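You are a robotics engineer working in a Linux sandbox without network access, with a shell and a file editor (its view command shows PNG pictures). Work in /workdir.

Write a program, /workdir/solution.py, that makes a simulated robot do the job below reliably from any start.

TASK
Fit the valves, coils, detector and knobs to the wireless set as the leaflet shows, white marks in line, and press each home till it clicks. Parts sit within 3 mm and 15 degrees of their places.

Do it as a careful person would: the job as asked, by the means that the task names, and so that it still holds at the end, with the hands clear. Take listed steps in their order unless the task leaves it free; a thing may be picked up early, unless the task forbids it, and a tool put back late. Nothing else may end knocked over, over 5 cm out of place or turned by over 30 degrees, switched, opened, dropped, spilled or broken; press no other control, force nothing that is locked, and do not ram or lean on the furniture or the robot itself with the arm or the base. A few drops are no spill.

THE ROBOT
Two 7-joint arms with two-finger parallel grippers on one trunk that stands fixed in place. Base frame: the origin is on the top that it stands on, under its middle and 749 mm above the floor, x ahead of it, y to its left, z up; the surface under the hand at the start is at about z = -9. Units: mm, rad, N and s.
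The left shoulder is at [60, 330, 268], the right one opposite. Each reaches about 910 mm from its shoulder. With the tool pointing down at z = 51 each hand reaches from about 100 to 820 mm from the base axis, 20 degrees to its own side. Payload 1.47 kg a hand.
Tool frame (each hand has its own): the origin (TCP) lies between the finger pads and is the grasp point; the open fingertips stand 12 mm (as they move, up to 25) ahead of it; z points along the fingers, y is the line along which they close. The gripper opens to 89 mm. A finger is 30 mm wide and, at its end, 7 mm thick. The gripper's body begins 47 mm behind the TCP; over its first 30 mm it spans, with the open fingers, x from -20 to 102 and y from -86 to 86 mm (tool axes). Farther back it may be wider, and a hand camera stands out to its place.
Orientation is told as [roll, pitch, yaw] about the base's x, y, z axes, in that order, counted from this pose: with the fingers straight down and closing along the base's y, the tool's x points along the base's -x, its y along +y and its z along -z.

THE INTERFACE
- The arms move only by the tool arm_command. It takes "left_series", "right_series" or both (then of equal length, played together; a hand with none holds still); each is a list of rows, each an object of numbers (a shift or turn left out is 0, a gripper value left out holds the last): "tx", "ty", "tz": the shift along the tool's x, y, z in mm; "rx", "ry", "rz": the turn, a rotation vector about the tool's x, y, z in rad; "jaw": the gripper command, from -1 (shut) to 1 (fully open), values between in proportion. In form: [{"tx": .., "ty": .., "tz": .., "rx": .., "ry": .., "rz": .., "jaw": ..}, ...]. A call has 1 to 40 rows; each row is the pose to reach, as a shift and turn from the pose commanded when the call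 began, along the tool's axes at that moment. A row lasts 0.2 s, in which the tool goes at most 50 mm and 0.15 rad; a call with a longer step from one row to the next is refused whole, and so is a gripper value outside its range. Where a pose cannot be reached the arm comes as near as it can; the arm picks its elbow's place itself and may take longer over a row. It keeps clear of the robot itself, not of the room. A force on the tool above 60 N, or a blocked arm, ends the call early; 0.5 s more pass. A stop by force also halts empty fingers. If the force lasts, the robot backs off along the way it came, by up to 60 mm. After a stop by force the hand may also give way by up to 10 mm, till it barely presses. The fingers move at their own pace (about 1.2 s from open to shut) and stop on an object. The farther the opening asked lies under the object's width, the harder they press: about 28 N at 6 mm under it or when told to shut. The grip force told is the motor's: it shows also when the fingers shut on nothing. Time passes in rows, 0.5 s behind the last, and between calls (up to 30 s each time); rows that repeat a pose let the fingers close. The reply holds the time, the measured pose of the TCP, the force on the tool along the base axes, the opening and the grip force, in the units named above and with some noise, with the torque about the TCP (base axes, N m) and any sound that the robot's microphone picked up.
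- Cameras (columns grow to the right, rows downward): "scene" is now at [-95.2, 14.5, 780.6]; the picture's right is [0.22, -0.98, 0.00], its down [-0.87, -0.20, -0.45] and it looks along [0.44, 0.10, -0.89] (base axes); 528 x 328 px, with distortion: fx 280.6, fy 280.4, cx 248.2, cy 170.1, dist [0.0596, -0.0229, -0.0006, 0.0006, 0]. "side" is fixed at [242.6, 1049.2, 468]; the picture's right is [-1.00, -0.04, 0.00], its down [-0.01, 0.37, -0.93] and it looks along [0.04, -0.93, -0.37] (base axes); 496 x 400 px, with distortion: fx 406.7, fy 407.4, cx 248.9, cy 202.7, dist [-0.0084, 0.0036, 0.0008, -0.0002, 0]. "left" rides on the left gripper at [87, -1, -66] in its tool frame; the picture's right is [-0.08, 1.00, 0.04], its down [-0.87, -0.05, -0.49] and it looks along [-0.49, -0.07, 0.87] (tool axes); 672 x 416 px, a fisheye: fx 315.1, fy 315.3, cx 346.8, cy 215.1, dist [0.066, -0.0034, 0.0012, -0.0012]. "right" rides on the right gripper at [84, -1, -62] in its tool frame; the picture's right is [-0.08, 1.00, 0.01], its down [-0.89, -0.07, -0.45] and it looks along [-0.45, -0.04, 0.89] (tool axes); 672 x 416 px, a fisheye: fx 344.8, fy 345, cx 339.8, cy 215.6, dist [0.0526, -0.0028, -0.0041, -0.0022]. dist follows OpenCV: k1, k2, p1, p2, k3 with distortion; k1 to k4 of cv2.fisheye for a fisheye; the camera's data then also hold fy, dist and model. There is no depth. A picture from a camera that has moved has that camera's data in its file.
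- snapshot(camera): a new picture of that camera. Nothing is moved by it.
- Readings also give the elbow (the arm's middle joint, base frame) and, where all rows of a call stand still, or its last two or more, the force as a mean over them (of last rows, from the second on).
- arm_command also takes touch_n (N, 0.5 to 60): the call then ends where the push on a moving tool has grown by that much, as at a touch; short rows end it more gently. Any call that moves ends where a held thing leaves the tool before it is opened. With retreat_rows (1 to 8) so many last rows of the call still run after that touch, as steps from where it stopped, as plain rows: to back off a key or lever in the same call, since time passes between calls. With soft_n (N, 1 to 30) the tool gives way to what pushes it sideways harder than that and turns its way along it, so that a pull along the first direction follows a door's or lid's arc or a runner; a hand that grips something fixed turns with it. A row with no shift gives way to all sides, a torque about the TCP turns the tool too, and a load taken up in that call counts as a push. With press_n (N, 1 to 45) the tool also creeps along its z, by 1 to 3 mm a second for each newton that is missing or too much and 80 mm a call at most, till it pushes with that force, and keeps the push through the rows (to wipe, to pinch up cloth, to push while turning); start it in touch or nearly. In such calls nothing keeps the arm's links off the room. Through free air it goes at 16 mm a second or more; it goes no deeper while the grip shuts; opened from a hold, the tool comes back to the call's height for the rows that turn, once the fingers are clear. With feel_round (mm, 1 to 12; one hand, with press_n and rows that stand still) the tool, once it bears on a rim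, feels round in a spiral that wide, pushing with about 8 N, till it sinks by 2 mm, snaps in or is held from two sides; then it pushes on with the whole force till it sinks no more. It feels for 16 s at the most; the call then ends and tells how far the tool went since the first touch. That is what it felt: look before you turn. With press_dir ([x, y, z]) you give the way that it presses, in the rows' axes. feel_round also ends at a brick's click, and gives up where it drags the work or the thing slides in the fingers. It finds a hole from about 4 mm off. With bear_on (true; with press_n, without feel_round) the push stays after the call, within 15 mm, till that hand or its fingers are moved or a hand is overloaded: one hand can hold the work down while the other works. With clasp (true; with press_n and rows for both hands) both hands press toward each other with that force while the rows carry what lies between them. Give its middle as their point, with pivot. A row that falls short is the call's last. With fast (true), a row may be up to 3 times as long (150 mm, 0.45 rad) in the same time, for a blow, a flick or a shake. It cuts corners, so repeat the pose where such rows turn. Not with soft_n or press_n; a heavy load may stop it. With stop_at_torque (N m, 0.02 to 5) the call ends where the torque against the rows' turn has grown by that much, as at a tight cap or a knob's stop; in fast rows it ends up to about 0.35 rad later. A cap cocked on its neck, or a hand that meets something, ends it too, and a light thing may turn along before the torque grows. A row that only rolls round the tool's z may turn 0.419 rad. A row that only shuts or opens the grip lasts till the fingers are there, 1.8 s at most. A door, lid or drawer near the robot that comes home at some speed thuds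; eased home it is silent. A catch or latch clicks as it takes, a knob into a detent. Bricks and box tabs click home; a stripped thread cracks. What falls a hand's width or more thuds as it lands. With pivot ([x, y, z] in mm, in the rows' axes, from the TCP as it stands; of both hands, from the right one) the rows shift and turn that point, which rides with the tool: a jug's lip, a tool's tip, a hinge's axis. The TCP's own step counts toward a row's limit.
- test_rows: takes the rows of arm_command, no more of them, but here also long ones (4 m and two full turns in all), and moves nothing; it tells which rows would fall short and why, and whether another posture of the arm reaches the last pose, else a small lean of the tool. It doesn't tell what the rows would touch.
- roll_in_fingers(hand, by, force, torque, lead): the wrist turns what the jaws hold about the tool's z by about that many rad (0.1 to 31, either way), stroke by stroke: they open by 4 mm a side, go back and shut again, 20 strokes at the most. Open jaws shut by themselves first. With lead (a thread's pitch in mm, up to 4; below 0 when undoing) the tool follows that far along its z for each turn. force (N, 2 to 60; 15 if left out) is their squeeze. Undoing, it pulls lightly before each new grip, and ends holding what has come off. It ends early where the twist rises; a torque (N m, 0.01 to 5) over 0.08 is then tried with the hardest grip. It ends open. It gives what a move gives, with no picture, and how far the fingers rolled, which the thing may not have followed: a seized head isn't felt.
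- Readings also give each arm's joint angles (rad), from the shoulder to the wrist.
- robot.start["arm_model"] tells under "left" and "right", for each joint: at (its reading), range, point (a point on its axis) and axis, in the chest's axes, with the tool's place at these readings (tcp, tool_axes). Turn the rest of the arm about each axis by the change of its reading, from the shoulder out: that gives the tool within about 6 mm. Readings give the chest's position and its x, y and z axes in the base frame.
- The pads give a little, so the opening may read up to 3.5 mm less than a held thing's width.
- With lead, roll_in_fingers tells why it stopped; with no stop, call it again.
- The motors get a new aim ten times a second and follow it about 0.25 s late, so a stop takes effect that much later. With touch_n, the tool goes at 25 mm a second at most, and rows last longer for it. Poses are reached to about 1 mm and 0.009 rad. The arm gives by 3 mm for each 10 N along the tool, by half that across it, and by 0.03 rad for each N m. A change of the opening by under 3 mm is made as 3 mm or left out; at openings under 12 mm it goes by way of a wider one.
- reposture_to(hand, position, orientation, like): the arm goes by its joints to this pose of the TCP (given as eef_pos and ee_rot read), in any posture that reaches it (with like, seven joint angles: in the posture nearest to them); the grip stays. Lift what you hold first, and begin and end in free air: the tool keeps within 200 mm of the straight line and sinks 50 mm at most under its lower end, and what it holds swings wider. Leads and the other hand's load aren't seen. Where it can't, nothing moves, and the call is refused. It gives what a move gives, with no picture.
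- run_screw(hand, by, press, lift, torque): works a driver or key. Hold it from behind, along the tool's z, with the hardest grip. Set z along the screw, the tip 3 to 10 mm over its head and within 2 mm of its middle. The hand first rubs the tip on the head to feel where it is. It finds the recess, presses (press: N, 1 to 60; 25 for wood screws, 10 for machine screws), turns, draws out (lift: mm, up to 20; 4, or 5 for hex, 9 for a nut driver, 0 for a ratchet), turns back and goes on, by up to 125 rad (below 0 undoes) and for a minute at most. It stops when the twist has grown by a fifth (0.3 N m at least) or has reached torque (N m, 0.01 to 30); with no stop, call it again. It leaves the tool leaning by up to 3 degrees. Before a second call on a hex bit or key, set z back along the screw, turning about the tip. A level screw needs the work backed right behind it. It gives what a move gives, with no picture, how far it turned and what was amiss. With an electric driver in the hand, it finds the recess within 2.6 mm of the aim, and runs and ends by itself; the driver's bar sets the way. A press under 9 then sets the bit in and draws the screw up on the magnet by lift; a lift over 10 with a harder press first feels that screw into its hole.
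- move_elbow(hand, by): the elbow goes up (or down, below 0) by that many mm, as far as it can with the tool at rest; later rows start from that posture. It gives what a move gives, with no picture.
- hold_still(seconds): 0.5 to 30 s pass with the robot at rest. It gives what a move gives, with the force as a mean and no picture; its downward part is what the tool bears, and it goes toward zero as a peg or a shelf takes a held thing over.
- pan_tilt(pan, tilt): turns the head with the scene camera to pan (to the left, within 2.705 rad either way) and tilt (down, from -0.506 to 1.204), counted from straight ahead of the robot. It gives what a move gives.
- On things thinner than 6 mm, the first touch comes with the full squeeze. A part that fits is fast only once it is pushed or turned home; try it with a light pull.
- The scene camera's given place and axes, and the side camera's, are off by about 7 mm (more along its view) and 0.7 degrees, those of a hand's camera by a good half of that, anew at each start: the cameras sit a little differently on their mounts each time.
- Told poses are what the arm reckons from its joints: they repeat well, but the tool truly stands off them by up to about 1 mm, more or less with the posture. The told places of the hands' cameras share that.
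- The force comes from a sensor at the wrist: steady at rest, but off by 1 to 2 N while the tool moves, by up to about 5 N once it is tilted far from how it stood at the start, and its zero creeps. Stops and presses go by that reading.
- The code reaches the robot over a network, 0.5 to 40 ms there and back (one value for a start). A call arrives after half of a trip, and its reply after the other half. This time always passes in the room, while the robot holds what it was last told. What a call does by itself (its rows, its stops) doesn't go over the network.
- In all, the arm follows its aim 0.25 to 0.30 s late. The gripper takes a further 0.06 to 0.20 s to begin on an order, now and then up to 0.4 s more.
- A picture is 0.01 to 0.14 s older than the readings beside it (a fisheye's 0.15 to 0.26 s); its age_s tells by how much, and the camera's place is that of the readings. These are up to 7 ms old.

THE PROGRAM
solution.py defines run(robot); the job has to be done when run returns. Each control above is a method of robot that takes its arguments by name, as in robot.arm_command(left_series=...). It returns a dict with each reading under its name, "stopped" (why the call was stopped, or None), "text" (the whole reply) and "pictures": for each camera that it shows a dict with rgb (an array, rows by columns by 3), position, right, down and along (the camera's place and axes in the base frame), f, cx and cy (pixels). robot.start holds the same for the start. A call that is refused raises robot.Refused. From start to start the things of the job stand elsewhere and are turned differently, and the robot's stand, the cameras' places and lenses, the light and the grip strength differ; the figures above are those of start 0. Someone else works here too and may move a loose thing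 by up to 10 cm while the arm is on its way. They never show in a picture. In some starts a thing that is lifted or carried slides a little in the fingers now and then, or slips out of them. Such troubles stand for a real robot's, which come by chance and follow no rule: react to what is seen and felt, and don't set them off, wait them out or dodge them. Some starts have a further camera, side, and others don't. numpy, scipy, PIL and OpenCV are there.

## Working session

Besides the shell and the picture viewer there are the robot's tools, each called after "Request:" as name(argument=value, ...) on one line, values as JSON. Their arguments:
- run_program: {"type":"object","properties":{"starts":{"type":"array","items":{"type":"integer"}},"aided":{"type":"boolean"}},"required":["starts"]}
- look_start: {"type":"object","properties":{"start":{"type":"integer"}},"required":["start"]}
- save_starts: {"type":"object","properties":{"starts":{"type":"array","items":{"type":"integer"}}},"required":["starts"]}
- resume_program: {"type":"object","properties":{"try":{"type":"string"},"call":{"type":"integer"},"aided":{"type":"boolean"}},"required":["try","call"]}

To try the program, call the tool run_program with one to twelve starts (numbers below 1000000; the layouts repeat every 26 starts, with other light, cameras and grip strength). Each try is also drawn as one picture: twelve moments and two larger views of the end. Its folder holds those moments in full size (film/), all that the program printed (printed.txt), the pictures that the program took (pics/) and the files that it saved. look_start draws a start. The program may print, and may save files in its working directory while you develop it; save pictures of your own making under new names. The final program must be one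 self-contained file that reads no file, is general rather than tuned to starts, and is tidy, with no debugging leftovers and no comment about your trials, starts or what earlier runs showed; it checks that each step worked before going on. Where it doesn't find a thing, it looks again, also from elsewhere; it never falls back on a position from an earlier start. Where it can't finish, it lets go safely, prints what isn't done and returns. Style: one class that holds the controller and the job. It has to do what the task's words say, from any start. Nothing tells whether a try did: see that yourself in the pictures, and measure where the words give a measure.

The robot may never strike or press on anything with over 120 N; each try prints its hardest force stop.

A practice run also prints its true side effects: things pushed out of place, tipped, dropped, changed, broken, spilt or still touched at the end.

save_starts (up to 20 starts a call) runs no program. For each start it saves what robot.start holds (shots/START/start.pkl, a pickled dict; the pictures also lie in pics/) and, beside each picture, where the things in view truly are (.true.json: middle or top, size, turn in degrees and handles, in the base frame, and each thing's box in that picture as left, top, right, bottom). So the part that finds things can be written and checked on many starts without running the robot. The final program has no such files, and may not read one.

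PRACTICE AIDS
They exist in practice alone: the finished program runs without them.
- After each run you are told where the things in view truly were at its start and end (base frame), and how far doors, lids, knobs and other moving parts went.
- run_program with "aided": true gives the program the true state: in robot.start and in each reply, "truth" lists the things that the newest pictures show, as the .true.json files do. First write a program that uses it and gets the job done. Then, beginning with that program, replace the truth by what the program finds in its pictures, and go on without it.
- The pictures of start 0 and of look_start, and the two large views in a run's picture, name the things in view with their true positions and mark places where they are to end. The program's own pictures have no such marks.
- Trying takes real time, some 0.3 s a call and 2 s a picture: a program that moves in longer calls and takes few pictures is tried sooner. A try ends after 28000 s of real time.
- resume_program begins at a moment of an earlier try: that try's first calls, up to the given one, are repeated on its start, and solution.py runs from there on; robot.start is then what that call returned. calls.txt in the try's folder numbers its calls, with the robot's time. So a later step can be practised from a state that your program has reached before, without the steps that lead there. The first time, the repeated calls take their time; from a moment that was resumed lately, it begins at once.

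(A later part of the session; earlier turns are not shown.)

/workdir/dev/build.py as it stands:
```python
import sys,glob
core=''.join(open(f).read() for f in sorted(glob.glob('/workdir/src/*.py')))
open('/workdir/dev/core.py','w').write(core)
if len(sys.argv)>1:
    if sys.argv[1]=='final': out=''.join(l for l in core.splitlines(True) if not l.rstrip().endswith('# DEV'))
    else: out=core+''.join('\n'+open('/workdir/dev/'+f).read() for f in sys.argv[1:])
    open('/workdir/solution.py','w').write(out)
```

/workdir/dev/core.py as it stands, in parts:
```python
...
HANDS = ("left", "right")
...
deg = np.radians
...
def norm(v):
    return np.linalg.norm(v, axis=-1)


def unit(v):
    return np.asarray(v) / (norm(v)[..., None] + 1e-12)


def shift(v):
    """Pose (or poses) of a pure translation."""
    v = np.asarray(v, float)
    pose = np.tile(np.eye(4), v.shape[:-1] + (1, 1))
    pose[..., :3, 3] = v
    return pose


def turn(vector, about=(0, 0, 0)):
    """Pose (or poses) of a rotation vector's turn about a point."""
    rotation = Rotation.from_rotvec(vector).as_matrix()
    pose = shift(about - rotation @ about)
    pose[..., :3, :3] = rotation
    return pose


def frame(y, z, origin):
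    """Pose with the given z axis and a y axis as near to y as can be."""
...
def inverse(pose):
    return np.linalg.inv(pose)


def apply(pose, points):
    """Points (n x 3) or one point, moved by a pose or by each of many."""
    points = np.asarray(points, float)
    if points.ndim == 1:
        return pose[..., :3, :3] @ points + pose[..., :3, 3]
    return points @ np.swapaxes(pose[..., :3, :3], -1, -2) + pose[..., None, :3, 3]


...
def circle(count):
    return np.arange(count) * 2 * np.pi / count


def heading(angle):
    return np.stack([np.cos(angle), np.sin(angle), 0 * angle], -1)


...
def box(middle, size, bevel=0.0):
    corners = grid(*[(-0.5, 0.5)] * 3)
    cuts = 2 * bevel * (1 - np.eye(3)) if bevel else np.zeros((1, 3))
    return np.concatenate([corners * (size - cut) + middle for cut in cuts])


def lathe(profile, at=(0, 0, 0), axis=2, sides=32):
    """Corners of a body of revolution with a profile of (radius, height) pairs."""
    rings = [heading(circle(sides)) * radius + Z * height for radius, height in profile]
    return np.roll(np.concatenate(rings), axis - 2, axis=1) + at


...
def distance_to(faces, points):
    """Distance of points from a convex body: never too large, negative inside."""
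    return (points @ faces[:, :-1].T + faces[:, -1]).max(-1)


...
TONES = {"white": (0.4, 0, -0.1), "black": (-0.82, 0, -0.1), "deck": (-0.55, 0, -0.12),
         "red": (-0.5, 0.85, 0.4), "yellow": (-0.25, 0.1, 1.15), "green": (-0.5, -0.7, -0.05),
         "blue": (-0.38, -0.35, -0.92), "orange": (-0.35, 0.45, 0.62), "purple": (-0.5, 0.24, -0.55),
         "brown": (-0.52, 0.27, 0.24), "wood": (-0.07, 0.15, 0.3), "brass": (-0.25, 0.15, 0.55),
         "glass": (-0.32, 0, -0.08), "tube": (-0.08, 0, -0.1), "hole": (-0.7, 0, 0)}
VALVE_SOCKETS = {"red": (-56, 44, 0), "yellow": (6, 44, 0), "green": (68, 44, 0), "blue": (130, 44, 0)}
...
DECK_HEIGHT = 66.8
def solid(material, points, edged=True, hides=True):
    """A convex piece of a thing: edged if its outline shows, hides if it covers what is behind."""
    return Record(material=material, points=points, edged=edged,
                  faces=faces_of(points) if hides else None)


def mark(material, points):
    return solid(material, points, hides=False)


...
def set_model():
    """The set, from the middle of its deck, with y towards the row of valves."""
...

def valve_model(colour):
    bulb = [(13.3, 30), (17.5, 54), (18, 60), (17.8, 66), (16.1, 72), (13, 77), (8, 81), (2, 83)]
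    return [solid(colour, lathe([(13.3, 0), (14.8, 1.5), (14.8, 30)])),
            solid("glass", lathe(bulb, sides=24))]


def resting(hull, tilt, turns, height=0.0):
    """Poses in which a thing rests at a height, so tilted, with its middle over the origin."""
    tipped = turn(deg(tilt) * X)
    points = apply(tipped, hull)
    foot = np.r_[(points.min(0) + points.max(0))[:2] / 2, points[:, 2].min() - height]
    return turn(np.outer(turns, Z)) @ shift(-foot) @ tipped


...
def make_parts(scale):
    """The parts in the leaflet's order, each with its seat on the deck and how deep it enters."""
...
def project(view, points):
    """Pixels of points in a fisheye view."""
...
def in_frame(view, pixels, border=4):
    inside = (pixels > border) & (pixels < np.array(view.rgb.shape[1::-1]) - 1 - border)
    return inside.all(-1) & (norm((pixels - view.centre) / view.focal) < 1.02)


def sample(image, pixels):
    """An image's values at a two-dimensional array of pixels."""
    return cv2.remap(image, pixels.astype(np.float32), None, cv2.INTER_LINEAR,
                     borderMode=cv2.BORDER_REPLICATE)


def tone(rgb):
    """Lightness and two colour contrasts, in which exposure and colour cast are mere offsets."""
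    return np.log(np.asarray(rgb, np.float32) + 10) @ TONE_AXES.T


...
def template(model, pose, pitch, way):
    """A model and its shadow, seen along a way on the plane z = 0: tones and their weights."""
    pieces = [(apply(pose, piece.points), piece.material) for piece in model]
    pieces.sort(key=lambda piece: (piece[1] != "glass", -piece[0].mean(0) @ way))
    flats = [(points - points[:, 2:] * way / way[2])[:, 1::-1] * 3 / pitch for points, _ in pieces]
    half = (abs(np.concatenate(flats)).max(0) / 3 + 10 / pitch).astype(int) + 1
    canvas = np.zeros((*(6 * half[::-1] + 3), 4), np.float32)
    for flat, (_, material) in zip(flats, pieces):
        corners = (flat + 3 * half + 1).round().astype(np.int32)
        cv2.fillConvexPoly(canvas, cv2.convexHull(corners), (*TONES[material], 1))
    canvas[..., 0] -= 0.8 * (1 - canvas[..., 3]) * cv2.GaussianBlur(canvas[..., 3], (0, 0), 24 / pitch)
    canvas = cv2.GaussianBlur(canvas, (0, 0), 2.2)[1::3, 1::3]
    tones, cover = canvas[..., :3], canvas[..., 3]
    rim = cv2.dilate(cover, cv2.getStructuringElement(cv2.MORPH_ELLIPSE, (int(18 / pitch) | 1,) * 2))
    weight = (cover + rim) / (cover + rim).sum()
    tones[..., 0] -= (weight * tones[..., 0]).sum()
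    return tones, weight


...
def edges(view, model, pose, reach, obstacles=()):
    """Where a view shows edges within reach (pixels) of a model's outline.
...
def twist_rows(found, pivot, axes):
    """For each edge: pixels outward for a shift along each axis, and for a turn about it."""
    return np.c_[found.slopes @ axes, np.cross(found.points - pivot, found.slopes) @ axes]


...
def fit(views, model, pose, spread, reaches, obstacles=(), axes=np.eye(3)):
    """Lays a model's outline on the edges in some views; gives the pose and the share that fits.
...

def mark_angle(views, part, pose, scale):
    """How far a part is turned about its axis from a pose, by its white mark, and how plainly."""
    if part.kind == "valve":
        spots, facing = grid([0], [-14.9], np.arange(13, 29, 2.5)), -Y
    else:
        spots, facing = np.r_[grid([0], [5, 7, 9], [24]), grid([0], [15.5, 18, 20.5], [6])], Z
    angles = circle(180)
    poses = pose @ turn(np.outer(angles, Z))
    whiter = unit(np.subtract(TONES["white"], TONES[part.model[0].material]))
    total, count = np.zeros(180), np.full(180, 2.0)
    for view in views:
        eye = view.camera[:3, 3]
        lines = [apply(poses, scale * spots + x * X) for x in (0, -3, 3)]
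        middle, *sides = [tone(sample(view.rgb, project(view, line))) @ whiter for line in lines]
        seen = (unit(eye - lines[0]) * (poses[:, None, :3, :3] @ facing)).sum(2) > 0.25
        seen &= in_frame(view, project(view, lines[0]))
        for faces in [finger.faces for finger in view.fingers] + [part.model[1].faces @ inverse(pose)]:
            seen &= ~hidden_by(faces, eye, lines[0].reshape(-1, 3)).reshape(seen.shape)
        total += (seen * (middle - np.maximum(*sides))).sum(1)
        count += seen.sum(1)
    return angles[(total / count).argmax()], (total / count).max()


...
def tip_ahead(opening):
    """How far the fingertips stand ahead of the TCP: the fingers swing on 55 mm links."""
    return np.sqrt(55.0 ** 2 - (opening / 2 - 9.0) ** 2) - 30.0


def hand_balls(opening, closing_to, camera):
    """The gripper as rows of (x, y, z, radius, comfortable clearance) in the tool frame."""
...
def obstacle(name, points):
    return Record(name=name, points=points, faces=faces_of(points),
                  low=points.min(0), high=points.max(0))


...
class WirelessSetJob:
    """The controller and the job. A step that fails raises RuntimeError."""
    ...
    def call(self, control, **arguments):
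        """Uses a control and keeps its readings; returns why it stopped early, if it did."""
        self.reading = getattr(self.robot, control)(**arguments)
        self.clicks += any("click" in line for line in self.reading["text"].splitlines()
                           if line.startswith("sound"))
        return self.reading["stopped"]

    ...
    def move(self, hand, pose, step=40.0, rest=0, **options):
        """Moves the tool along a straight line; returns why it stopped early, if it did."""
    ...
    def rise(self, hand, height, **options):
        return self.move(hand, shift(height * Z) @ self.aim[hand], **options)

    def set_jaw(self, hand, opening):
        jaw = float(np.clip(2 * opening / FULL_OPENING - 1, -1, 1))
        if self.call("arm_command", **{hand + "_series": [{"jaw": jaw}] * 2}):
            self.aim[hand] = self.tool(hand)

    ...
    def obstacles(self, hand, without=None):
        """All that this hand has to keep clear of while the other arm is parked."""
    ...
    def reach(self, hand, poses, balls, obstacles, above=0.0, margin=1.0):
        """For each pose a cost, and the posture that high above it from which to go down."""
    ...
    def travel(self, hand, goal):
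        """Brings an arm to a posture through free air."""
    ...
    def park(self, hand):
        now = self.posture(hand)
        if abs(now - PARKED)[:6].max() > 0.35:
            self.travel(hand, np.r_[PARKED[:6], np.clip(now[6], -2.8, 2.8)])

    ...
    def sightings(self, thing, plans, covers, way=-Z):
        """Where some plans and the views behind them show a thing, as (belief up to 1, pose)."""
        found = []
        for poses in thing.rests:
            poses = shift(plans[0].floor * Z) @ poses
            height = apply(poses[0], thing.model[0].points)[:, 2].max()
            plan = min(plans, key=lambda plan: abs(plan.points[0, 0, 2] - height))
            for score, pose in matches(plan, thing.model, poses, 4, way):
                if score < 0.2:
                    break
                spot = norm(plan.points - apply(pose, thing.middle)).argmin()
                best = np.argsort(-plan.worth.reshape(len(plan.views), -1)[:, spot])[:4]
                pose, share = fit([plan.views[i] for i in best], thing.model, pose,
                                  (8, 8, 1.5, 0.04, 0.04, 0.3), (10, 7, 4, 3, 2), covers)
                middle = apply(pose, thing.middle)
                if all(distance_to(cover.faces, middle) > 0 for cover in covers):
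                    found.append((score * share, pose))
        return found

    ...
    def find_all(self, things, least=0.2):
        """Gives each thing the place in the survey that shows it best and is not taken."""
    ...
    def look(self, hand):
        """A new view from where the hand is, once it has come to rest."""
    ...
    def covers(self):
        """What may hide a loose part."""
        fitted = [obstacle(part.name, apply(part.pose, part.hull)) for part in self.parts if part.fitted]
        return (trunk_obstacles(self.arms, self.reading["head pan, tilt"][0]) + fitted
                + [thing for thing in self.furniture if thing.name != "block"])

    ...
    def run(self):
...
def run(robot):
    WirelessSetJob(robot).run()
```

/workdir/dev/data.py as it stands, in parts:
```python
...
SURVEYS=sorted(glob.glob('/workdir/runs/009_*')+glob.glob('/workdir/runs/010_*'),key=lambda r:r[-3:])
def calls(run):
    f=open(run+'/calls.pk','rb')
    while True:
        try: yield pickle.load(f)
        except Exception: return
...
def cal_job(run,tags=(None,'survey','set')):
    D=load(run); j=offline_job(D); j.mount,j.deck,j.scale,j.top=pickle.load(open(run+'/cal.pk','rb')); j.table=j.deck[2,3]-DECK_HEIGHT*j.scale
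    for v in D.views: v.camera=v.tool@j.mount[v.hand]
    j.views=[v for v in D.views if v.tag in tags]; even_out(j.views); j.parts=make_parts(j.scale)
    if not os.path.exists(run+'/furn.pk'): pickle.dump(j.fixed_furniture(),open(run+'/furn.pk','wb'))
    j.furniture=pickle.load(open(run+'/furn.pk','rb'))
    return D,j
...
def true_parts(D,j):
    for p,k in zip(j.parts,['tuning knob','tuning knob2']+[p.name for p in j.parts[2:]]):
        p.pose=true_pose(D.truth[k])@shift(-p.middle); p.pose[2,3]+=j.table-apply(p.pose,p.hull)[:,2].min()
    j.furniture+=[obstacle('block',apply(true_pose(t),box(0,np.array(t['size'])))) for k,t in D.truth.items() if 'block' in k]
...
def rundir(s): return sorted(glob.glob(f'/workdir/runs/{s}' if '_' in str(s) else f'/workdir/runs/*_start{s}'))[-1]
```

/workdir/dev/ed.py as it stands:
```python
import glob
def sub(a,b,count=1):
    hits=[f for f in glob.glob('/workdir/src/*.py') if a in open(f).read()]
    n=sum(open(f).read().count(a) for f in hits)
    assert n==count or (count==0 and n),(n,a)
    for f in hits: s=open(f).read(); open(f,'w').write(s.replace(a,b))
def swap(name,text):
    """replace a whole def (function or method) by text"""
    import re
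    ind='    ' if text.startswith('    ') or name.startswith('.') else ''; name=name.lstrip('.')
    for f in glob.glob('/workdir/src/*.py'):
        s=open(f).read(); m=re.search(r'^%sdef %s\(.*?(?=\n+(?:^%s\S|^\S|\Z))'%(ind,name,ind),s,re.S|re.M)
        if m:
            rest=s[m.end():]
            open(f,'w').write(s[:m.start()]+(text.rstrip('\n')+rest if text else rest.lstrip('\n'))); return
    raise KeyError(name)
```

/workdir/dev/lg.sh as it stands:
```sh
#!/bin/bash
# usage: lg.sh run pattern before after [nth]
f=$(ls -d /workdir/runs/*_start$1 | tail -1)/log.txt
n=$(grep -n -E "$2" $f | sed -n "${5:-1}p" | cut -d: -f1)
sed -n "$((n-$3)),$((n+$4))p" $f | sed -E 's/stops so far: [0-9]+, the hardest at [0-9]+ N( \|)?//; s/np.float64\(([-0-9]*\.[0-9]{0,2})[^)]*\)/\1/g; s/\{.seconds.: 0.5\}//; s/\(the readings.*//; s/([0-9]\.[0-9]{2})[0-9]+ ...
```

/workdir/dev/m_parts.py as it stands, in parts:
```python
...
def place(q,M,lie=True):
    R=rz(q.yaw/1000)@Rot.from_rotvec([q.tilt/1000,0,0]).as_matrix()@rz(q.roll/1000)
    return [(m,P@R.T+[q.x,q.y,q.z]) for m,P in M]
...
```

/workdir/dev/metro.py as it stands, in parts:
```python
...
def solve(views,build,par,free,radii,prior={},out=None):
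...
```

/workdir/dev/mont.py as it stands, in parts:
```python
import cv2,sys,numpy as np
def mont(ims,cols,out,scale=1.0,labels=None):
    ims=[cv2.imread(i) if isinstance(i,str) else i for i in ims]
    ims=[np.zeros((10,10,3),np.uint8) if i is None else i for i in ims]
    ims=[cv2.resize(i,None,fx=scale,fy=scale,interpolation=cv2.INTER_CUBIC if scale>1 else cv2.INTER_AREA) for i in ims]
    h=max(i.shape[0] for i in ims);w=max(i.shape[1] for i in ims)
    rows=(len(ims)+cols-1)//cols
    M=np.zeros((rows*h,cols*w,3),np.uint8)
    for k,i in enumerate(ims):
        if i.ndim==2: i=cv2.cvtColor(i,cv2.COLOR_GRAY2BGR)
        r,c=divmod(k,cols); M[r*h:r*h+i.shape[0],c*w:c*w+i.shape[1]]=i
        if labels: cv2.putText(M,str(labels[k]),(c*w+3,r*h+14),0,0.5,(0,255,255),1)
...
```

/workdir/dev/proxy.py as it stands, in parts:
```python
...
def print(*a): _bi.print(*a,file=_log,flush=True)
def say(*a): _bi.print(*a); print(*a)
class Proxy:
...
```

View /workdir/v/a.png

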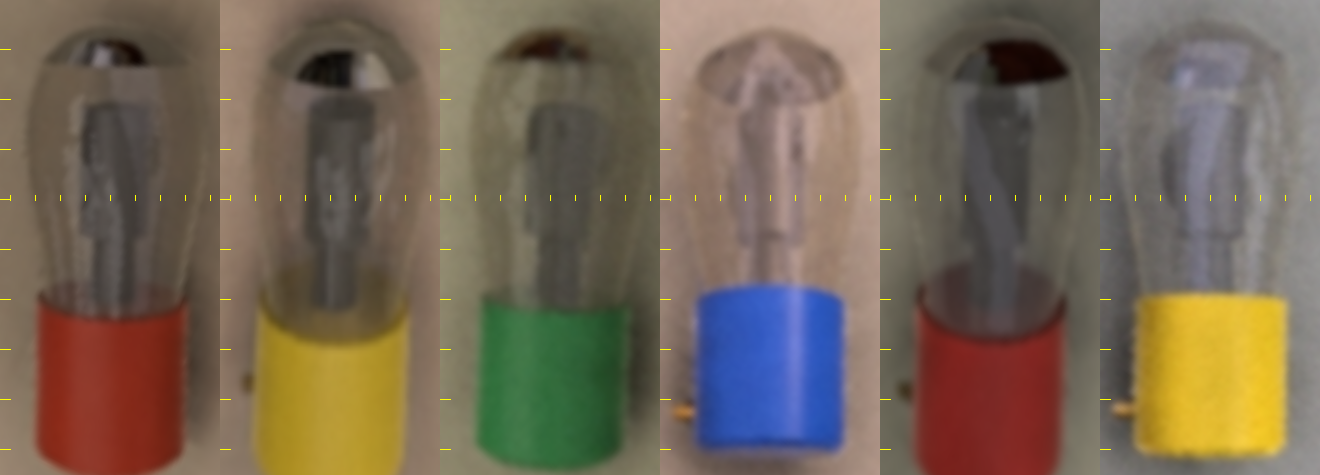

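```bash
cd /workdir/dev && python3 - <<'E'
from ed import *
swap('valve_model','''def valve_model(colour):
    bulb = [(13.3, 30), (17.5, 54), (18, 60), (17.8, 66), (15.6, 73), (13, 77), (8, 81), (2, 83)]
    return [solid(colour, lathe([(13.3, 0), (14.8, 1.5), (14.8, 30)])),
            solid("mirror", lathe(bulb[4:], sides=24), edged=False),
            solid("metal", lathe([(6.8, 43), (6.8, 69)], sides=12)),
            mark("glass", lathe(bulb, sides=24))]
''')
sub('"glass": (-0.32, 0, -0.08), "tube": (-0.08, 0, -0.1), "hole": (-0.7, 0, 0)}','"glass": (-0.18, 0, 0), "mirror": (-0.3, 0, -0.05), "metal": (-0.35, -0.02, -0.1),\n         "tube": (-0.08, 0, -0.1), "hole": (-0.7, 0, 0)}')
sub('''def mark_angle(''','''def has_colour(views, piece, pose):
    """Whether the hue of a strongly coloured piece is to be seen at its place."""
    wanted = np.array(TONES[piece.material][1:])
    points = apply(pose, 0.8 * piece.points + 0.2 * piece.points.mean(0))[None]
    seen = [np.median(tone(sample(view.rgb, project(view, points)))[0] - view.cast, 0)[1:]
            for view in views]
    return norm(wanted) < 0.5 or (seen @ unit(wanted) / (norm(seen) + 0.03)).max() > 0.78


def mark_angle(''')
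sub('''                pose, share = fit([plan.views[i] for i in best], thing.model, pose,
                                  (8, 8, 1.5, 0.04, 0.04, 0.3), (10, 7, 4, 3, 2), covers)
                middle = apply(pose, thing.middle)
                if all(distance_to(cover.faces, middle) > 0 for cover in covers):
''','''                views = [plan.views[i] for i in best]
                pose, share = fit(views, thing.model, pose, (8, 8, 1.5, 0.04, 0.04, 0.3), (10, 7, 4, 3, 2), covers)
                middle = apply(pose, thing.middle)
                if (all(distance_to(cover.faces, middle) > 0 for cover in covers)
                        and has_colour(views, thing.model[0], pose)):
''')
E
python3 build.py; cat > t4c.py <<'E'
from data import *
def one(run):
    D,j=cal_job(run); t2=time.time()
    j.find_all(j.parts[6:]); o=[]
    for p in j.parts[6:]:
        T=[np.array(t['centre']) for k,t in D.truth.items() if k.startswith(p.name)]
        good=max([b for b,c,tk in p.dbg if min(norm(c-x) for x in T)<12]+[0]); bad=max([b for b,c,tk in p.dbg if min(norm(c-x) for x in T)>=12]+[0])
        e=99 if p.pose is None else min(norm(apply(p.pose,p.middle)-x) for x in T)
        o.append(f"{good*100:.0f}/{bad*100:.0f}"+(f"[{p.name} {e:.0f}]" if e>4.5 else ''))
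    return f"{run[-3:]} {' '.join(o)}"
print(' | '.join(Pool(2).imap(one,[r for r in SURVEYS if len(sys.argv)<2 or r[-3:] in sys.argv])))
E
OMP_NUM_THREADS=1 python3 t4c.py
```

```text
104 72/39 69/53 69/44 78/58 | 105 82/49 75/50 75/48 46/31[blue valve 5] | 106 73/30 72/48 64/55 83/50 | 108 79/48 81/49 84/37 82/47 | 109 63/29 74/50 79/50 79/53 | 110 81/50 76/44 88/52 83/57 | 111 86/55 79/49 78/34 83/53 | 112 51/45 54/44 70/49 0/2[blue valve 99] | 113 70/48 72/45 73/47 79/52 | 114 74/49 77/48 76/55 78/52 | 115 78/48 65/44 80/33 83/52 | 116 64/57 72/43 57/48 79/51 | 117 82/52 81/46 73/49 77/49 | 118 83/48 77/49 84/53 79/51 | 119 79/50 71/47 78/41 82/50 | 120 67/47 79/56 62/55 74/57 | 121 85/53 81/51 84/37 84/52 | 122 71/50 65/50 40/26[green valve 6] 64/50 | 123 52/40 74/49 75/48 77/34 | 124 71/38 56/45 74/51 77/48 | 125 78/48 74/49 76/43 77/52 | 126 74/47 79/56 80/44 72/34 | 127 55/41 62/44 72/43 77/29 | 129 70/48 68/47 69/47 76/54
```

```bash
cd /workdir/dev && cat > x_true.py <<'E'
def true_pose(t): return shift(t['centre'])@turn(deg(t['yaw'])*Z)@turn(deg(t['tilt'])*X)
def true_job(P):
    j=WirelessSetJob(P); T=P.truth; t=T['wireless set']; s=j.scale=t['size'][0]/350
    j.table=t['foot_top_z'][0]; j.deck=shift([*t['centre'][:2],j.table+66.3*s])@turn(deg(t['yaw'])*Z)
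    shapes=[box(-DECK_HEIGHT/2*Z,(350,180,DECK_HEIGHT))]+[p.points for p in set_model() if p.faces is not None]
    j.furniture=[obstacle('set',apply(j.deck,s*x)) for x in shapes]
    j.furniture+=[obstacle('block',apply(true_pose(t),box(0,np.array(t['size'])))) for k,t in T.items() if 'block' in k]
    t=T['leaflet']; w=box(0,np.array(t['size'])); j.furniture.append(obstacle('leaflet',apply(true_pose(t),w[(w[:,1]>0)|(w[:,2]<0)])))
    j.parts=make_parts(s); refresh(j,P); return j
def refresh(j,P):
    for p,k in zip(j.parts,['tuning knob','tuning knob2']+[p.name for p in j.parts[2:]]):
        if k in P.truth: p.pose=true_pose(P.truth[k])@shift(-p.middle)
def dump(*a): pass
E
cat > x_exp.py <<'E'
def run(robot):
    P=Proxy(robot); j=true_job(P)
    for h in HANDS: j.rise(h,max(350-j.tool(h)[2,3],0))
    for p in [j.parts[i] for i in (3,4,6,7,1,2)]:
        if p.pose is None: continue
        try:
            pts=apply(p.pose,p.hull); at=apply(p.pose,{'valve':20*Z,'detector':9*Z,'coil':14*Z,'knob':0*Z}[p.kind]); at[2]=pts[:,2].max()
            way=unit(np.cross(p.pose[:3,2],Z)) if p.kind=='valve' else j.deck[:3,1]
            if way@(at-j.deck[:3,3])<0: way=-way
            tools=frame(heading(circle(12)),-Z,at+(tip_ahead(0)+5)*Z); o=[]
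            for h in HANDS:
                c,q=j.reach(h,tools,hand_balls(0,0,j.mount[h]),j.obstacles(h,p),60); c=c+abs(tools[:,:3,1]@way); o.append((c.min(),h,q[c.argmin()],tools[c.argmin()]))
            c,h,q,tool=min(o,key=lambda x:x[0])
            if np.isinf(c): say(p.name,'none'); continue
            j.set_jaw(h,0); j.travel(h,q); j.move(h,tool,step=10); j.rise(h,-12,step=1.5,touch_n=3); z=j.tool(h)[2,3]-tip_ahead(0)-at[2]
            was=dict(P.truth[p.name if p is not j.parts[1] else 'tuning knob2'])
            j.move(h,shift(40*way)@j.aim[h],step=3,press_n=5); z2=j.tool(h)[2,3]-tip_ahead(0)-at[2]
            j.rise(h,60); j.set_jaw(h,80); j.look(h); now=min([t for t in j.call('hold_still',seconds=1) or j.reading['truth'] if t['name']==p.name],key=lambda t:norm(np.subtract(t['centre'],was['centre'])))
            say(p.name,'dz',round(z,1),round(z2,1),'moved',np.subtract(now['centre'],was['centre'])@way,'yaw',now['yaw']-was['yaw'],now['tilt'])
        except RuntimeError as e: say(p.name,e)
    h='right'; j.park('left'); j.rise(h,200)
    for name,at in (('leaflet',np.array(P.truth['leaflet']['centre'])+(0,0,20)),('set',j.deck[:3,3]+22*Z)):
        try: say(name,j.call('reposture_to',hand=h,position=list(at),orientation=[0,0,0]),j.tool(h)[:3,3]-at); j.rise(h,200)
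        except P.Refused as e: say(name,e)
E
python3 - <<'E'
from ed import *
sub('''    pieces.sort(key=lambda piece: (piece[1] != "glass", -piece[0].mean(0) @ way))
''','''    pieces.sort(key=lambda piece: (piece[1] != "glass", piece[1] not in ("mirror", "metal"),
                                   -piece[0].mean(0) @ way))
''')
E
python3 build.py proxy.py x_true.py x_exp.py
```

```text
(no output)
```

Request:
run_program(starts=[116,106], aided=true)

```text
start 116: the program ran to its end; ended at 142 s after 75 calls; force stops 1, the hardest at 91 N; side effects: none; picture: runs/012_start116/film.png
truly, at the start (base frame, mm): wireless set middle [266.0, -113.0, 34.0], turned -95.0 degrees; green valve middle [379.0, -339.0, 10.0], turned -149.0 degrees; red valve middle [385.0, -175.0, 10.0], turned 147.0 degrees; blue valve middle [70.0, -154.0, 10.0], turned -44.0 degrees; yellow valve middle [347.0, -548.0, 10.0], turned -86.0 degrees; orange coil middle [544.0, 185.0, 3.0], turned 72.0 degrees; purple coil middle [411.0, 25.0, 3.0], turned -4.0 degrees; crystal detector middle [397.0, -79.0, 3.0], turned -32.0 degrees; tuning knob middle [132.0, 198.0, 6.0], turned 174.0 degrees; small knob middle [53.0, 218.0, 6.0], turned 41.0 degrees; tuning knob middle [374.0, 375.0, 6.0], turned -68.0 degrees; leaflet middle [583.0, -164.0, 122.0], turned -105.0 degrees; coil block middle [321.0, 144.0, 4.0], turned -118.0 degrees; valve block middle [258.0, -393.0, 0.0], turned -94.0 degrees
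truly, at the end (base frame, mm): wireless set middle [266.0, -113.0, 34.0], turned -95.0 degrees; green valve middle [379.0, -339.0, 11.0], turned -147.0 degrees; red valve middle [419.0, -199.0, 11.0], turned -141.0 degrees; blue valve middle [70.0, -154.0, 10.0], turned -44.0 degrees; yellow valve middle [349.0, -587.0, 11.0], turned -84.0 degrees; orange coil middle [533.0, 299.0, 3.0], turned 44.0 degrees; purple coil middle [444.0, 24.0, 3.0], turned -7.0 degrees; crystal detector middle [440.0, -67.0, 3.0], turned 18.0 degrees; tuning knob middle [132.0, 198.0, 6.0], turned 174.0 degrees; small knob middle [53.0, 218.0, 6.0], turned 41.0 degrees; tuning knob middle [414.0, 371.0, 6.0], turned -68.0 degrees; coil block middle [321.0, 144.0, 4.0], turned -118.0 degrees; leaflet middle [563.0, 46.0, 122.0], turned -93.0 degrees; valve block middle [258.0, -393.0, 0.0], turned -94.0 degrees
crystal detector dz -7.0 -16.4 moved 15.204387699619158 yaw -8.0 90
purple coil dz 0.2 0.2 moved 39.20021619656871 yaw 0.0 91
red valve dz -3.7 -3.9 moved 41.586136150463425 yaw -289.0 87
yellow valve dz -3.9 -3.7 moved 39.0445109075823 yaw 1.0 87
tuning knob dz 0.1 0.3 moved 40.19641089466045 yaw 0.0 0
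small knob none
leaflet stopped (right hand): the force on the tool passed its limit at 91 N (the readings are from after the stop); the commanded pose is now the measured one [ 31.7 -67.4  55.9]
set None [ 0.6  -0.1  -0.41]

start 106: the program ran to its end; ended at 103 s after 63 calls; force stops 3, the hardest at 144 N; side effects: none; picture: runs/012_start106/film.png
truly, at the start (base frame, mm): wireless set middle [296.0, 174.0, 37.0], turned -80.0 degrees; green valve middle [457.0, 134.0, 14.0], turned -75.0 degrees; red valve middle [110.0, -63.0, 14.0], turned 164.0 degrees; blue valve middle [183.0, -193.0, 14.0], turned 159.0 degrees; yellow valve middle [512.0, -147.0, 14.0], turned 19.0 degrees; orange coil middle [400.0, 385.0, 6.0], turned -158.0 degrees; purple coil middle [434.0, 560.0, 6.0], turned 111.0 degrees; crystal detector middle [207.0, 601.0, 6.0], turned -169.0 degrees; tuning knob middle [94.0, 494.0, 9.0], turned -108.0 degrees; small knob middle [151.0, 194.0, 9.0], turned -4.0 degrees; tuning knob middle [281.0, 514.0, 9.0], turned 51.0 degrees; valve block middle [358.0, -139.0, 3.0], turned -65.0 degrees; leaflet middle [581.0, 243.0, 137.0], turned -78.0 degrees
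truly, at the end (base frame, mm): wireless set middle [296.0, 174.0, 37.0], turned -80.0 degrees; green valve middle [457.0, 134.0, 14.0], turned -75.0 degrees; red valve middle [72.0, -52.0, 14.0], turned 166.0 degrees; blue valve middle [183.0, -193.0, 14.0], turned 159.0 degrees; yellow valve middle [512.0, -147.0, 14.0], turned 19.0 degrees; orange coil middle [400.0, 385.0, 6.0], turned -158.0 degrees; purple coil middle [474.0, 567.0, 6.0], turned 111.0 degrees; crystal detector middle [168.0, 595.0, 6.0], turned -169.0 degrees; tuning knob middle [94.0, 494.0, 9.0], turned -108.0 degrees; small knob middle [151.0, 194.0, 9.0], turned -4.0 degrees; tuning knob middle [281.0, 514.0, 9.0], turned 51.0 degrees; leaflet middle [586.0, 239.0, 137.0], turned -79.0 degrees; coil block middle [278.0, 413.0, 7.0], turned -83.0 degrees; valve block middle [358.0, -139.0, 3.0], turned -65.0 degrees
crystal detector dz 0.2 -0.0 moved 39.449391433477686 yaw 0.0 90
purple coil dz -0.3 -0.4 moved 40.60784736415683 yaw 0.0 91
red valve dz -5.0 -5.2 moved 39.28431800378677 yaw 2.0 87
yellow valve the left arm stopped on its way: stopped (left hand): the force on the tool passed its limit at 144 N (the readings are from after the stop); the commanded pose is now the measured one
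tuning knob the left arm stopped on its way: stopped (left hand): the force on the tool passed its limit at 60 N (the readings are from after the stop); the commanded pose is now the measured one
small knob the right arm finds no way to its goal
leaflet it found no way there; nothing moved
set stopped (right hand): the force on the tool passed its limit at 60 N (the readings are from after the stop); the commanded pose is now the measured one [28.4   0.6  18.33]
```

```bash
cd /workdir && dev/lg.sh 106 "144 N" 7 8; cd dev; python3 - <<'E'
from data import *
run=rundir('106')
for i,(n,kw,r) in enumerate(calls(run)):
    if n=='reposture_to' and isinstance(r,dict) and r['stopped']:
        h=kw['hand']; print(i,h,last[h+'_joint angles'],np.array(kw['like']),r[h+'_joint angles'],last[h+'_eef_pos'],np.array(kw['position']),r[h+'_eef_pos'],r['right_eef_pos'])
    if n=='start': print([t for t in r['truth'] if t['name']=='leaflet'])
    if isinstance(r,dict) and 'left_eef_pos' in r: last=r
E
```

```text
  #38  r t67.2 p[66.5, -70.5, 108.6] F[0.6, 0.1, -0.1] w80.0 g0.1 {'seconds': 1} 
red valve dz -5.0 -5.2 moved 39.28 yaw 2.0 87
  #39 set_jaw l t70.2 p[107.1, 719.4, 402.0] F[0.0, 0.0, -0.1] w0.0 g15.0  
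  #40 travel/rise/move r t71.0 p[66.0, -71.2, 148.8] F[0.3, 0.4, -0.4] w80.0 g0.0  
  #41 travel/swing/swing r t73.6 p[400.2, -313.7, 280.3] F[0.0, 0.5, -0.3] w80.0 g0.0  
  #42 park/travel/swing r t76.0 p[106.6, -720.4, 402.2] F[0.5, 0.2, -0.6] w80.0 g0.0  
  #43 travel/swing/swing l t78.0 p[563.1, 497.3, 332.1] F[0.3, -0.1, -0.7] w0.0 g14.6  
  #44 travel/swing l t79.3 p[627.9, 310.9, 300.5] F[-1.5, -1.4, 2.4] w0.0 g0.0   stopped (left hand): the force on the tool passed its limit at 144 N 
yellow valve the left arm stopped on its way: stopped (left hand): the force on the tool passed its limit at 144 N 
  #45 set_jaw l t80.3 p[627.2, 314.4, 300.3] F[-1.3, -1.4, 1.0] w0.0 g0.0  
  #46 travel/swing l t81.5 p[614.1, 341.8, 293.1] F[-1.6, -0.9, 0.8] w0.0 g0.0   stopped (left hand): the force on the tool passed its limit at 60 N 
tuning knob the left arm stopped on its way: stopped (left hand): the force on the tool passed its limit at 60 N 
  #47 set_jaw r t83.5 p[107.2, -720.2, 401.6] F[0.3, -0.5, -0.3] w0.0 g16.6  
  #48 travel/swing/swing l t85.8 p[415.3, 650.2, 358.4] F[0.2, 0.0, 0.0] w0.0 g0.0  
  #49 park/travel/swing l t88.2 p[108.7, 721.0, 401.8] F[0.2, 0.0, 0.0] w0.0 g0.0  
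  #50 travel/swing/swing r t90.2 p[547.6, -358.3, 254.5] F[0.2, 0.9, -0.2] w0.0 g17.0  
[{'name': 'leaflet', 'centre': [581.0, 243.0, 137.0], 'size': [441.0, 202.0, 279.0], 'yaw': -78.0, 'tilt': 0, 'foot_top_z': [-2.0, 276.0]}]
44 left [-0.271, 0.187, -0.065, 1.513, 0.023, 1.449, -1.194] [ 0.86  0.62 -0.1   1.22  0.06  1.3  -1.85] [0.07, 0.33, -0.052, 1.405, 0.028, 1.417, -1.395] [563.1, 497.3, 332.1] [ 505.63 -128.49  211.34] [627.9, 310.9, 300.5] [107.2, -720.3, 401.6]
46 left [0.066, 0.328, -0.054, 1.41, 0.03, 1.417, -1.395] [-0.61 -0.44 -0.09  2.84 -0.06  0.75 -0.65] [0.044, 0.272, -0.08, 1.51, 0.028, 1.37, -1.349] [627.2, 314.4, 300.3] [281.17 513.86 109.76] [614.1, 341.8, 293.1] [107.5, -720.1, 401.7]Traceback (most recent call last):
  File "<stdin>", line 5, in <module>
KeyError: 'like'
```

View /workdir/runs/012_start106/film.png

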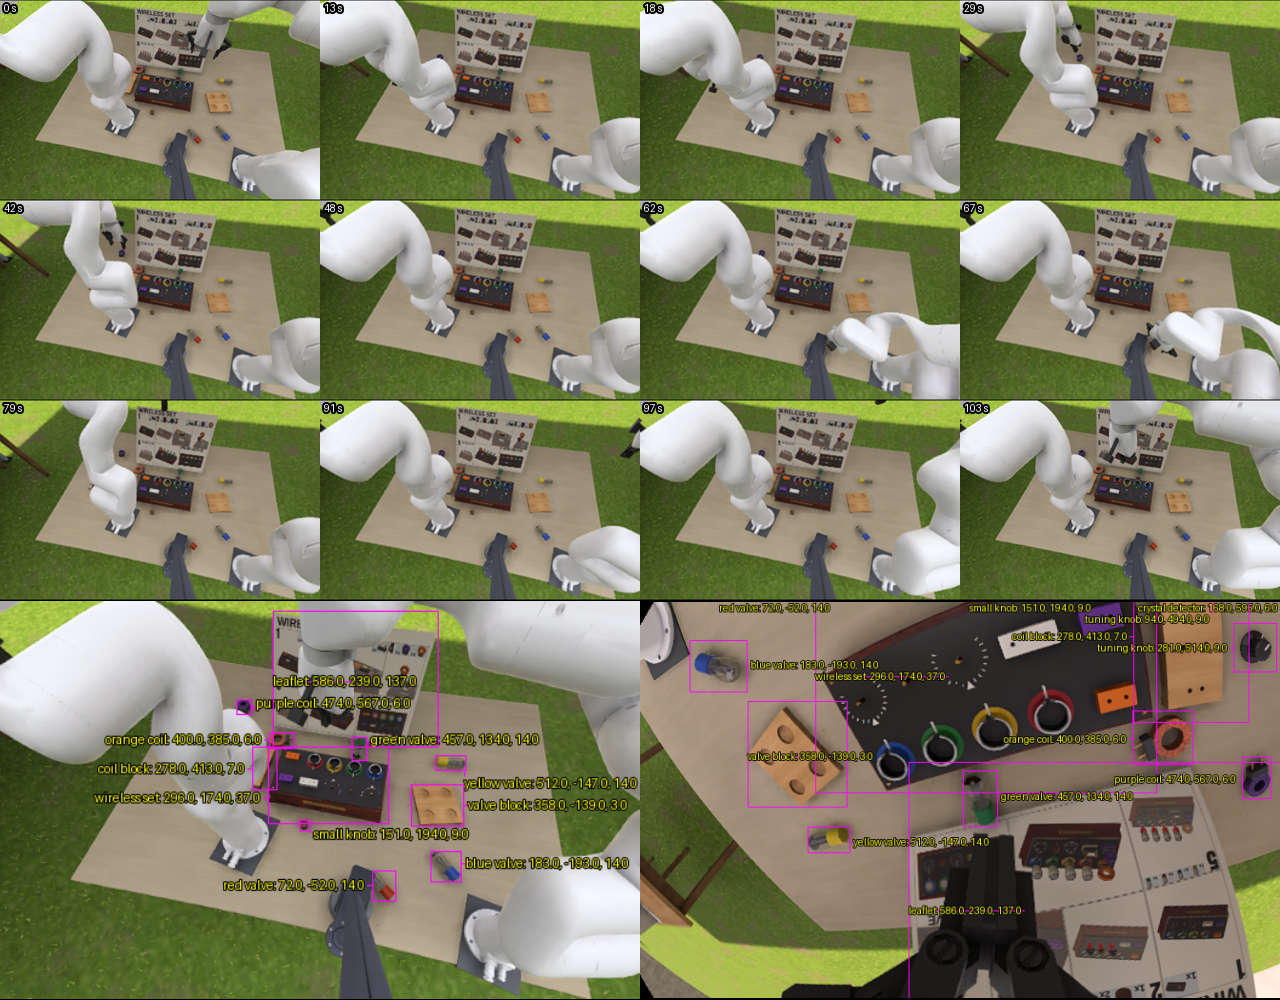

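```bash
cd /workdir && cat runs/011_*/log.txt | grep -E "^PLAN|^grip|^touched|went since" | sed -E 's/^PLAN ([a-z]+ [a-z]+) ([lr])[a-z]+ ([TF])[a-z]+ [0-9.]+ \(array\(\[ *([-0-9]+).*/\n\1 \2 \3 \4/; s/array//g; s/([0-9]\.[0-9])[0-9]+/\1/g; s/.*first touch: (\[[^]]*\]).*/felt\1/; s/grip//; s/[(),]//g' | tr '\n' '@' | sed 's/@@/\n/g; s/@/ |/g; s/  */ /g' | sort -k2,2 -k1,1 | cut -c1-220
```

```text
orange coil l F -90
orange coil l T -25 | 0.9 [ 0.2 -0.1 -0.1] [ 0.2 -1.9 -0.3] | 0.8 [-0.9 0.0 0.5] [-0.2 0.1 -0.3] | 0.8 [-0.0 -0.0 0.1] [0. 0.1 0.2] |touched 2.4 of 11.3
orange coil l T 70 | 0.9 [-0.4 0.0 -0.8] [-0.4 0.9 0.1] | 0.9 [-0.3 -0.1 0.4] [-0.3 -0.2 -0.0] | 0.9 [-0.0 -0.0 0.0] [-0.0 -0.1 -0.1] |touched 0.2 of 11.3
purple coil l T 70 | 0.8 [-2.2 -0.5 2.0] [ 1.1 -0.5 0.4] | 0.8 [-0.5 -0.1 0.5] [ 0.0 -0.4 0.2] | 0.9 [-0.0 -0.0 0.0] [ 0.1 -0.0 0.2] |touched -0.0 of 11.4
purple coil l T 70 | 0.8 [-2.4 -0.0 1.5 ] [-0.0 -0.8 0.4] | 0.9 [-0.2 0.0 0.2] [-0.2 -0.3 0.1] | 0.8 [ 0.0 0.0 -0.0] [-0.0 0.0 -0.1] |touched 0.1 of 11.3
crystal detector l T 90 | 0.8 [ 0.5 -0.0 -0.0] [-0.1 2.1 -0.0]
crystal detector r T 90 | 0.8 [ 1.7 -0.3 -1.6 ] [ 0.1 5.0 -0.3] | 0.7 [ 2.0 -0.3 -3.1] [-0.7 -4. 0.2] | 0.8 [0.4 0.0 1.2] [ 0.6 5.9 -0.0] |touched 14.6 of 11.3 |felt[-4.1 2.0 -11.1]
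 |tuning knob l T 0 | 0.8 [-1.2 -0.4 1.3] [ 0.0 1.6 -0.1]
small knob l T 0 | 0.8 [-0.3 -0.0 -0.4] [ 0.0 -3.1 -0. ] | 0.6 [-1.2 -0.0 1.5] [-0.0 1.4 -0.0] | 0.7 [-0.5 -0.0 0.6] [-0.1 -0.4 -0.0] |touched 2.5 of 13.4
small knob r T -15 | 0.8 [ 1.2 0.1 -0.7] [ 0.0 -7.4 -0.0] | 0.8 [ 0.3 0.1 -0.2] [-0.0 -1.2 0.0] | 0.6 [ 3.6 -0.0 -4.7] [ 0.1 -3.4 -0.0] |touched 13.0 of 13.4 |felt[1.6 0.1 -4.9]
small knob r T 0
small knob r T 0
small knob r T 0
small knob r T 0 | 0.9 [ 0.0 0.3 -0.5] [-0.1 -0.9 -0.0] | 0.9 [ 0.1 -0.0 -0.0] [-0.1 -0.1 -0.0] | 0.9 [ 0.1 0.0 -0.0] [-0.1 -0.5 -0.0] |touched 4.0 of 13.6
tuning knob l T 0 | 0.7 [ 0.8 0.1 -0.6 ] [ 0.3 1.4 -0.5] | 0.6 [-0.6 0.1 1.4] [ 0.6 0.2 -0.5] | 0.6 [ 1.1 -0.3 -1.1] [ 0.6 3.4 -0.7] |touched 1.6 of 13.4
tuning knob l T 0 | 0.7 [-1.2 -0.2 1.5 ] [-0.1 -2.3 -0.0] | 0.6 [-0.5 -0.0 1.8] [-0.3 -1.3 0.0] | 0.5 [ 0.9 0.0 -0.8 ] [-0.2 3.5 0.0] |touched 1.0 of 13.6
tuning knob l T 0 | 0.8 [-0.2 0.1 0.6] [-0.0 3.5 0.4] | 0.8 [ 0.6 0.0 -0.5 ] [ 0.1 -0.0 0.3] | 0.7 [ 0.2 0.0 -0.1] [0.1 0.0 0.2] |touched 12.5 of 13.4 |felt[-0.9 0.3 -0.5]
tuning knob l T 0 | 0.8 [-0.4 0.1 0.2] [0.2 3.1 0.4] | 0.8 [ 0.3 0.0 -3.2] [0.0 1.5 0.4] | 0.8 [ 0.3 -0.0 -0.2] [0.1 0.0 0.3] |touched 3.1 of 13.4
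tuning knob r T 15 | 0.8 [ 1.9 0.1 -1.9] [-0.6 -6.4 -0.0] | 0.6 [0.3 0.1 0.9] [-0.3 -2. 0.1] | 0.7 [ 1.1 0.0 -1.6] [-0.1 0.3 0.0] |touched 7.5 of 13.4
blue valve l F -40 | 0.9 [ 1.1 0.3 -1.3 ] [-0.6 -2.5 0.3] | 0.9 [ 0.7 0.1 -1.5] [ 0.2 -1.3 0.0]
blue valve l F -55 |
blue valve l F 90 | 0.8 [ 0.8 -0.5 -0.5] [ 0.0 -2.4 -0.7 ] | 0.8 [-2.0 0.2 -0.5 ] [-0.0 2.4 0.2 ]
blue valve l T 0 | 0.9 [-1.1 -0.1 -0.3] [ 0.4 0.0 -0.0] | 0.8 [ 1.2 -0.1 0.2] [-0.1 -2.1 0.0] | 0.8 [0.2 0.1 0.2] [ 0.3 -0.7 0.0] |touched 10.6 of 15.7
blue valve l T 0 | 0.9 [-1.6 -0.2 -0.7 ] [-0.7 2.5 0.0] | 0.7 [ 0.5 0.0 -0.7] [ 0.0 -0.1 -0.1] | 0.7 [ 1.2 0.0 -0.9] [ 0.1 -0.9 0.0] |touched 14.1 of 15.9 |felt[2.0 0.2 -5.8]
blue valve r F -40 | 0.9 [ 0.0 0.1 -1.2 ] [-0.2 -1.8 0.1]
green valve l F -55 | 0.8 [ 1.6 0.4 -2.3 ] [ 0.3 -3.9 -0.1] | 0.7 [-0.0 0.1 0.0] [ 0.1 0.6 -0.1]
green valve r F 90
green valve r F 90
green valve r F 90 | 0.7 [ 1.6 -0.6 -0.0] [-0.0 -0.6 -0.1] | 0.6 [0.0 0.0 0.2] [-0.0 0.2 0.5]
green valve r T 0 | 0.9 [ 1.1 -0.4 0.5] [-0.2 -3.6 -0.0] | 0.8 [-1.1 0.4 1.0] [ 0.9 0.8 -0.0] | 0.7 [ 0.5 -0.1 -0.4 ] [ 0.1 -0.1 0.0] |touched 11.0 of 15.7
red valve l F 90 | 0.7 [ 2.2 -0.4 -0.1] [-0.0 -0.1 -0.0] | 0.7 [ 0.2 -0.1 -0.1] [ 0.0 3.1 -0.0]
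red valve l T 0 | 0.9 [ 0.1 0.0 -1.5] [-0.1 -0.1 -0.0] | 0.9 [ 2.5 -0.0 -0.4] [-0.0 -3.8 -0.0] | 0.8 [ 0.2 -0.1 -0.0] [-0.2 -0.3 -0.0] |touched 9.9 of 15.7
red valve r F -25 | 0.8 [ 0.1 0.3 -0.0] [-0.2 -0.1 0.2 ] | 0.9 [ 1.5 -0.2 3.6] [ 0.1 -0.3 -0.0]
red valve r F 45 | 0.4 [-3.0 -0.2 -3.8] [ -0.1 -12.1 -0.1] | 0.5 [-3.3 -0.0 1.4] [-0.0 0.3 -0.1]
red valve r T 0 | 0.8 [ 0.2 0.0 -0.9] [-0.0 -0.2 -0.0] | 0.8 [-0.4 -0.2 -1.4] [-0.4 1.9 0.0] | 0.8 [ 0.5 0.1 -0.4] [ 0.1 -0.3 0.0] |touched 15.0 of 15.7 |felt[-0.2 1.0 -8.3]
red valve r T 0 | 0.8 [-0.2 0.2 -0.8] [0.0 0.9 0.0] | 0.9 [ 0.9 0.1 -0.8] [ 0.1 -1.2 0.0] | 0.8 [ 0.4 -0.0 -0.2] [ 0.0 -0.2 0.1] |touched 15.8 of 15.9 |felt[0.3 0.1 -5.4]
yellow valve r F -25 | 0.9 [ 0.8 0.4 -0.0] [-0.4 -0.8 0.1] | 0.9 [-0.2 -0.0 0.2] [-0.2 -0.0 0.0]
yellow valve r F -25 | 0.9 [-0.6 0.0 0.1] [ 0.1 1.7 -0.1] | 0.9 [ 0.3 -0.0 -0.5] [-0.0 -0.7 0.0]
yellow valve r T 0 | 0.9 [-0.3 0.4 0.0] [-0.1 0.3 -0.0] | 0.8 [-0.0 -0.2 -2.0] [-0.3 1.8 0.0] | 0.8 [0.0 0.0 0.0] [0.1 0.5 0.0] |touched 14.0 of 15.7 |felt[0.0 0.4 -7.7]
```

```bash
cd /workdir/dev && cat > t15.py <<'E'
from data import *
def one(run):
    D,j=cal_job(run); true_parts(D,j); out=[]
    for p in j.parts:
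        c=apply(p.pose,p.middle)
        if abs(p.pose[2,2])>.1 and p.kind!='knob': continue
        V=sorted([v for v in D.views if in_frame(v,project(v,c),40)],key=lambda v:norm(v.camera[:3,3]-c))[:4]
        if p.kind in('coil','detector'): p.pose=shift([*c[:2],j.table])@resting(p.hull,90,[np.arctan2(p.pose[1,0],p.pose[0,0])])[0]
        pose,sh=fit(V,p.model,p.pose,(3,3,1,.03,.03,.1),(6,4,3,2),j.covers())
        if sh<.5: continue
        A=[];B=[];g=[];w=[]; n=len(p.model)
        for k,v in enumerate(V):
            e=edges(v,p.model,pose,3,j.covers()); loc=apply(inverse(pose),e.points); sl=e.slopes@pose[:3,:3]
            a=np.zeros((len(loc),5*n+1)); a[:,-1]=1
            for i,q in enumerate(p.model):
                m=e.pieces==i; lo,hi=q.points.min(0),q.points.max(0); u=(loc[m]-(lo+hi)/2)/((hi-lo)/2+1e-6)
                a[m,5*i:5*i+5]=np.c_[sl[m,0]*u[:,0],sl[m,1]*u[:,1],sl[m,2]*(1-u[:,2])/2,sl[m,2]*(1+u[:,2])/2,sl[m,0]*np.sign(np.round((lo+hi)[0]))]*j.scale
            b=np.zeros((len(loc),6+12)); b[:,:6]=twist_rows(e,c,np.eye(3)); b[:,6+3*k:9+3*k]=e.slopes
            A.append(a);B.append(b);g.append(e.gaps);w.append(e.clear/(1+(e.gaps/1.5)**2)**2)
        A,B,g,w=map(np.concatenate,(A,B,g,w)); H=np.linalg.inv((B.T*w)@B+np.diag(1/np.r_[3,3,.3,.01,.01,.1,[.2]*12]**2)); C=(A.T*w)@B
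        out.append((p.name if p.kind!='valve' else 'valve',[q.material for q in p.model],(A.T*w)@A-C@H@C.T,(A.T*w)@g-C@H@((B.T*w)@g)))
    return out
R=sum(Pool(2).map(one,SURVEYS),[])
for name in sorted({r[0] for r in R}):
    S=[r for r in R if r[0]==name]; H=sum(r[2] for r in S); b=sum(r[3] for r in S); pr=np.eye(len(b))*2; pr[-1,-1]=1e6; x=np.linalg.solve(H+pr,b); print(name,len(S))
    for i,m in enumerate(S[0][1]): print('  ',m,'dx dy zlo zhi xoff',x[5*i:5*i+5])
E
OMP_NUM_THREADS=1 python3 t15.py
```

```text
crystal detector 23
   black dx dy zlo zhi xoff [-0.12  0.12  0.07  0.04  0.  ]
   tube dx dy zlo zhi xoff [0. 0. 0. 0. 0.]
   brass dx dy zlo zhi xoff [-0.27  0.18  0.2  -0.32 -0.02]
   brass dx dy zlo zhi xoff [-0.23  0.13  0.35 -0.25 -0.05]
   brass dx dy zlo zhi xoff [-0.23  0.1   0.08 -0.13  0.05]
   brass dx dy zlo zhi xoff [-0.16 -0.09  0.07 -0.08  0.02]
orange coil 24
   orange dx dy zlo zhi xoff [-0.11 -0.34  0.09 -0.17  0.  ]
   black dx dy zlo zhi xoff [-0.12  0.13  0.02  0.01  0.  ]
   hole dx dy zlo zhi xoff [0. 0. 0. 0. 0.]
   hole dx dy zlo zhi xoff [ 0.06 -0.   -0.11  0.02  0.  ]
   brass dx dy zlo zhi xoff [-0.16 -0.11  0.06  0.    0.02]
   brass dx dy zlo zhi xoff [-0.2   0.03  0.11 -0.09  0.03]
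purple coil 24
   purple dx dy zlo zhi xoff [ 0.13 -0.68 -0.15  0.09  0.  ]
   black dx dy zlo zhi xoff [-0.14  0.1   0.04 -0.02  0.  ]
   hole dx dy zlo zhi xoff [0. 0. 0. 0. 0.]
   hole dx dy zlo zhi xoff [ 0.12 -0.   -0.1   0.03  0.  ]
   brass dx dy zlo zhi xoff [-0.22 -0.04  0.06 -0.07  0.02]
   brass dx dy zlo zhi xoff [-0.19 -0.19  0.08 -0.08  0.05]
small knob 24
   brown dx dy zlo zhi xoff [ 0.1   0.07 -0.33  0.15  0.  ]
tuning knob 48
   black dx dy zlo zhi xoff [ 0.09  0.09 -0.02 -0.75  0.  ]
   black dx dy zlo zhi xoff [ 0.29  0.37 -0.55 -0.06  0.  ]
   white dx dy zlo zhi xoff [ 0.01 -0.04  0.31  0.31  0.  ]
   white dx dy zlo zhi xoff [ 0.   -0.22 -0.74 -0.74  0.  ]
valve 90
   red dx dy zlo zhi xoff [-0.09 -0.15  0.1   0.04  0.  ]
   mirror dx dy zlo zhi xoff [0. 0. 0. 0. 0.]
   metal dx dy zlo zhi xoff [-0.01  0.21 -0.01 -0.38  0.  ]
   glass dx dy zlo zhi xoff [0.04 0.37 0.03 0.44 0.  ]
```

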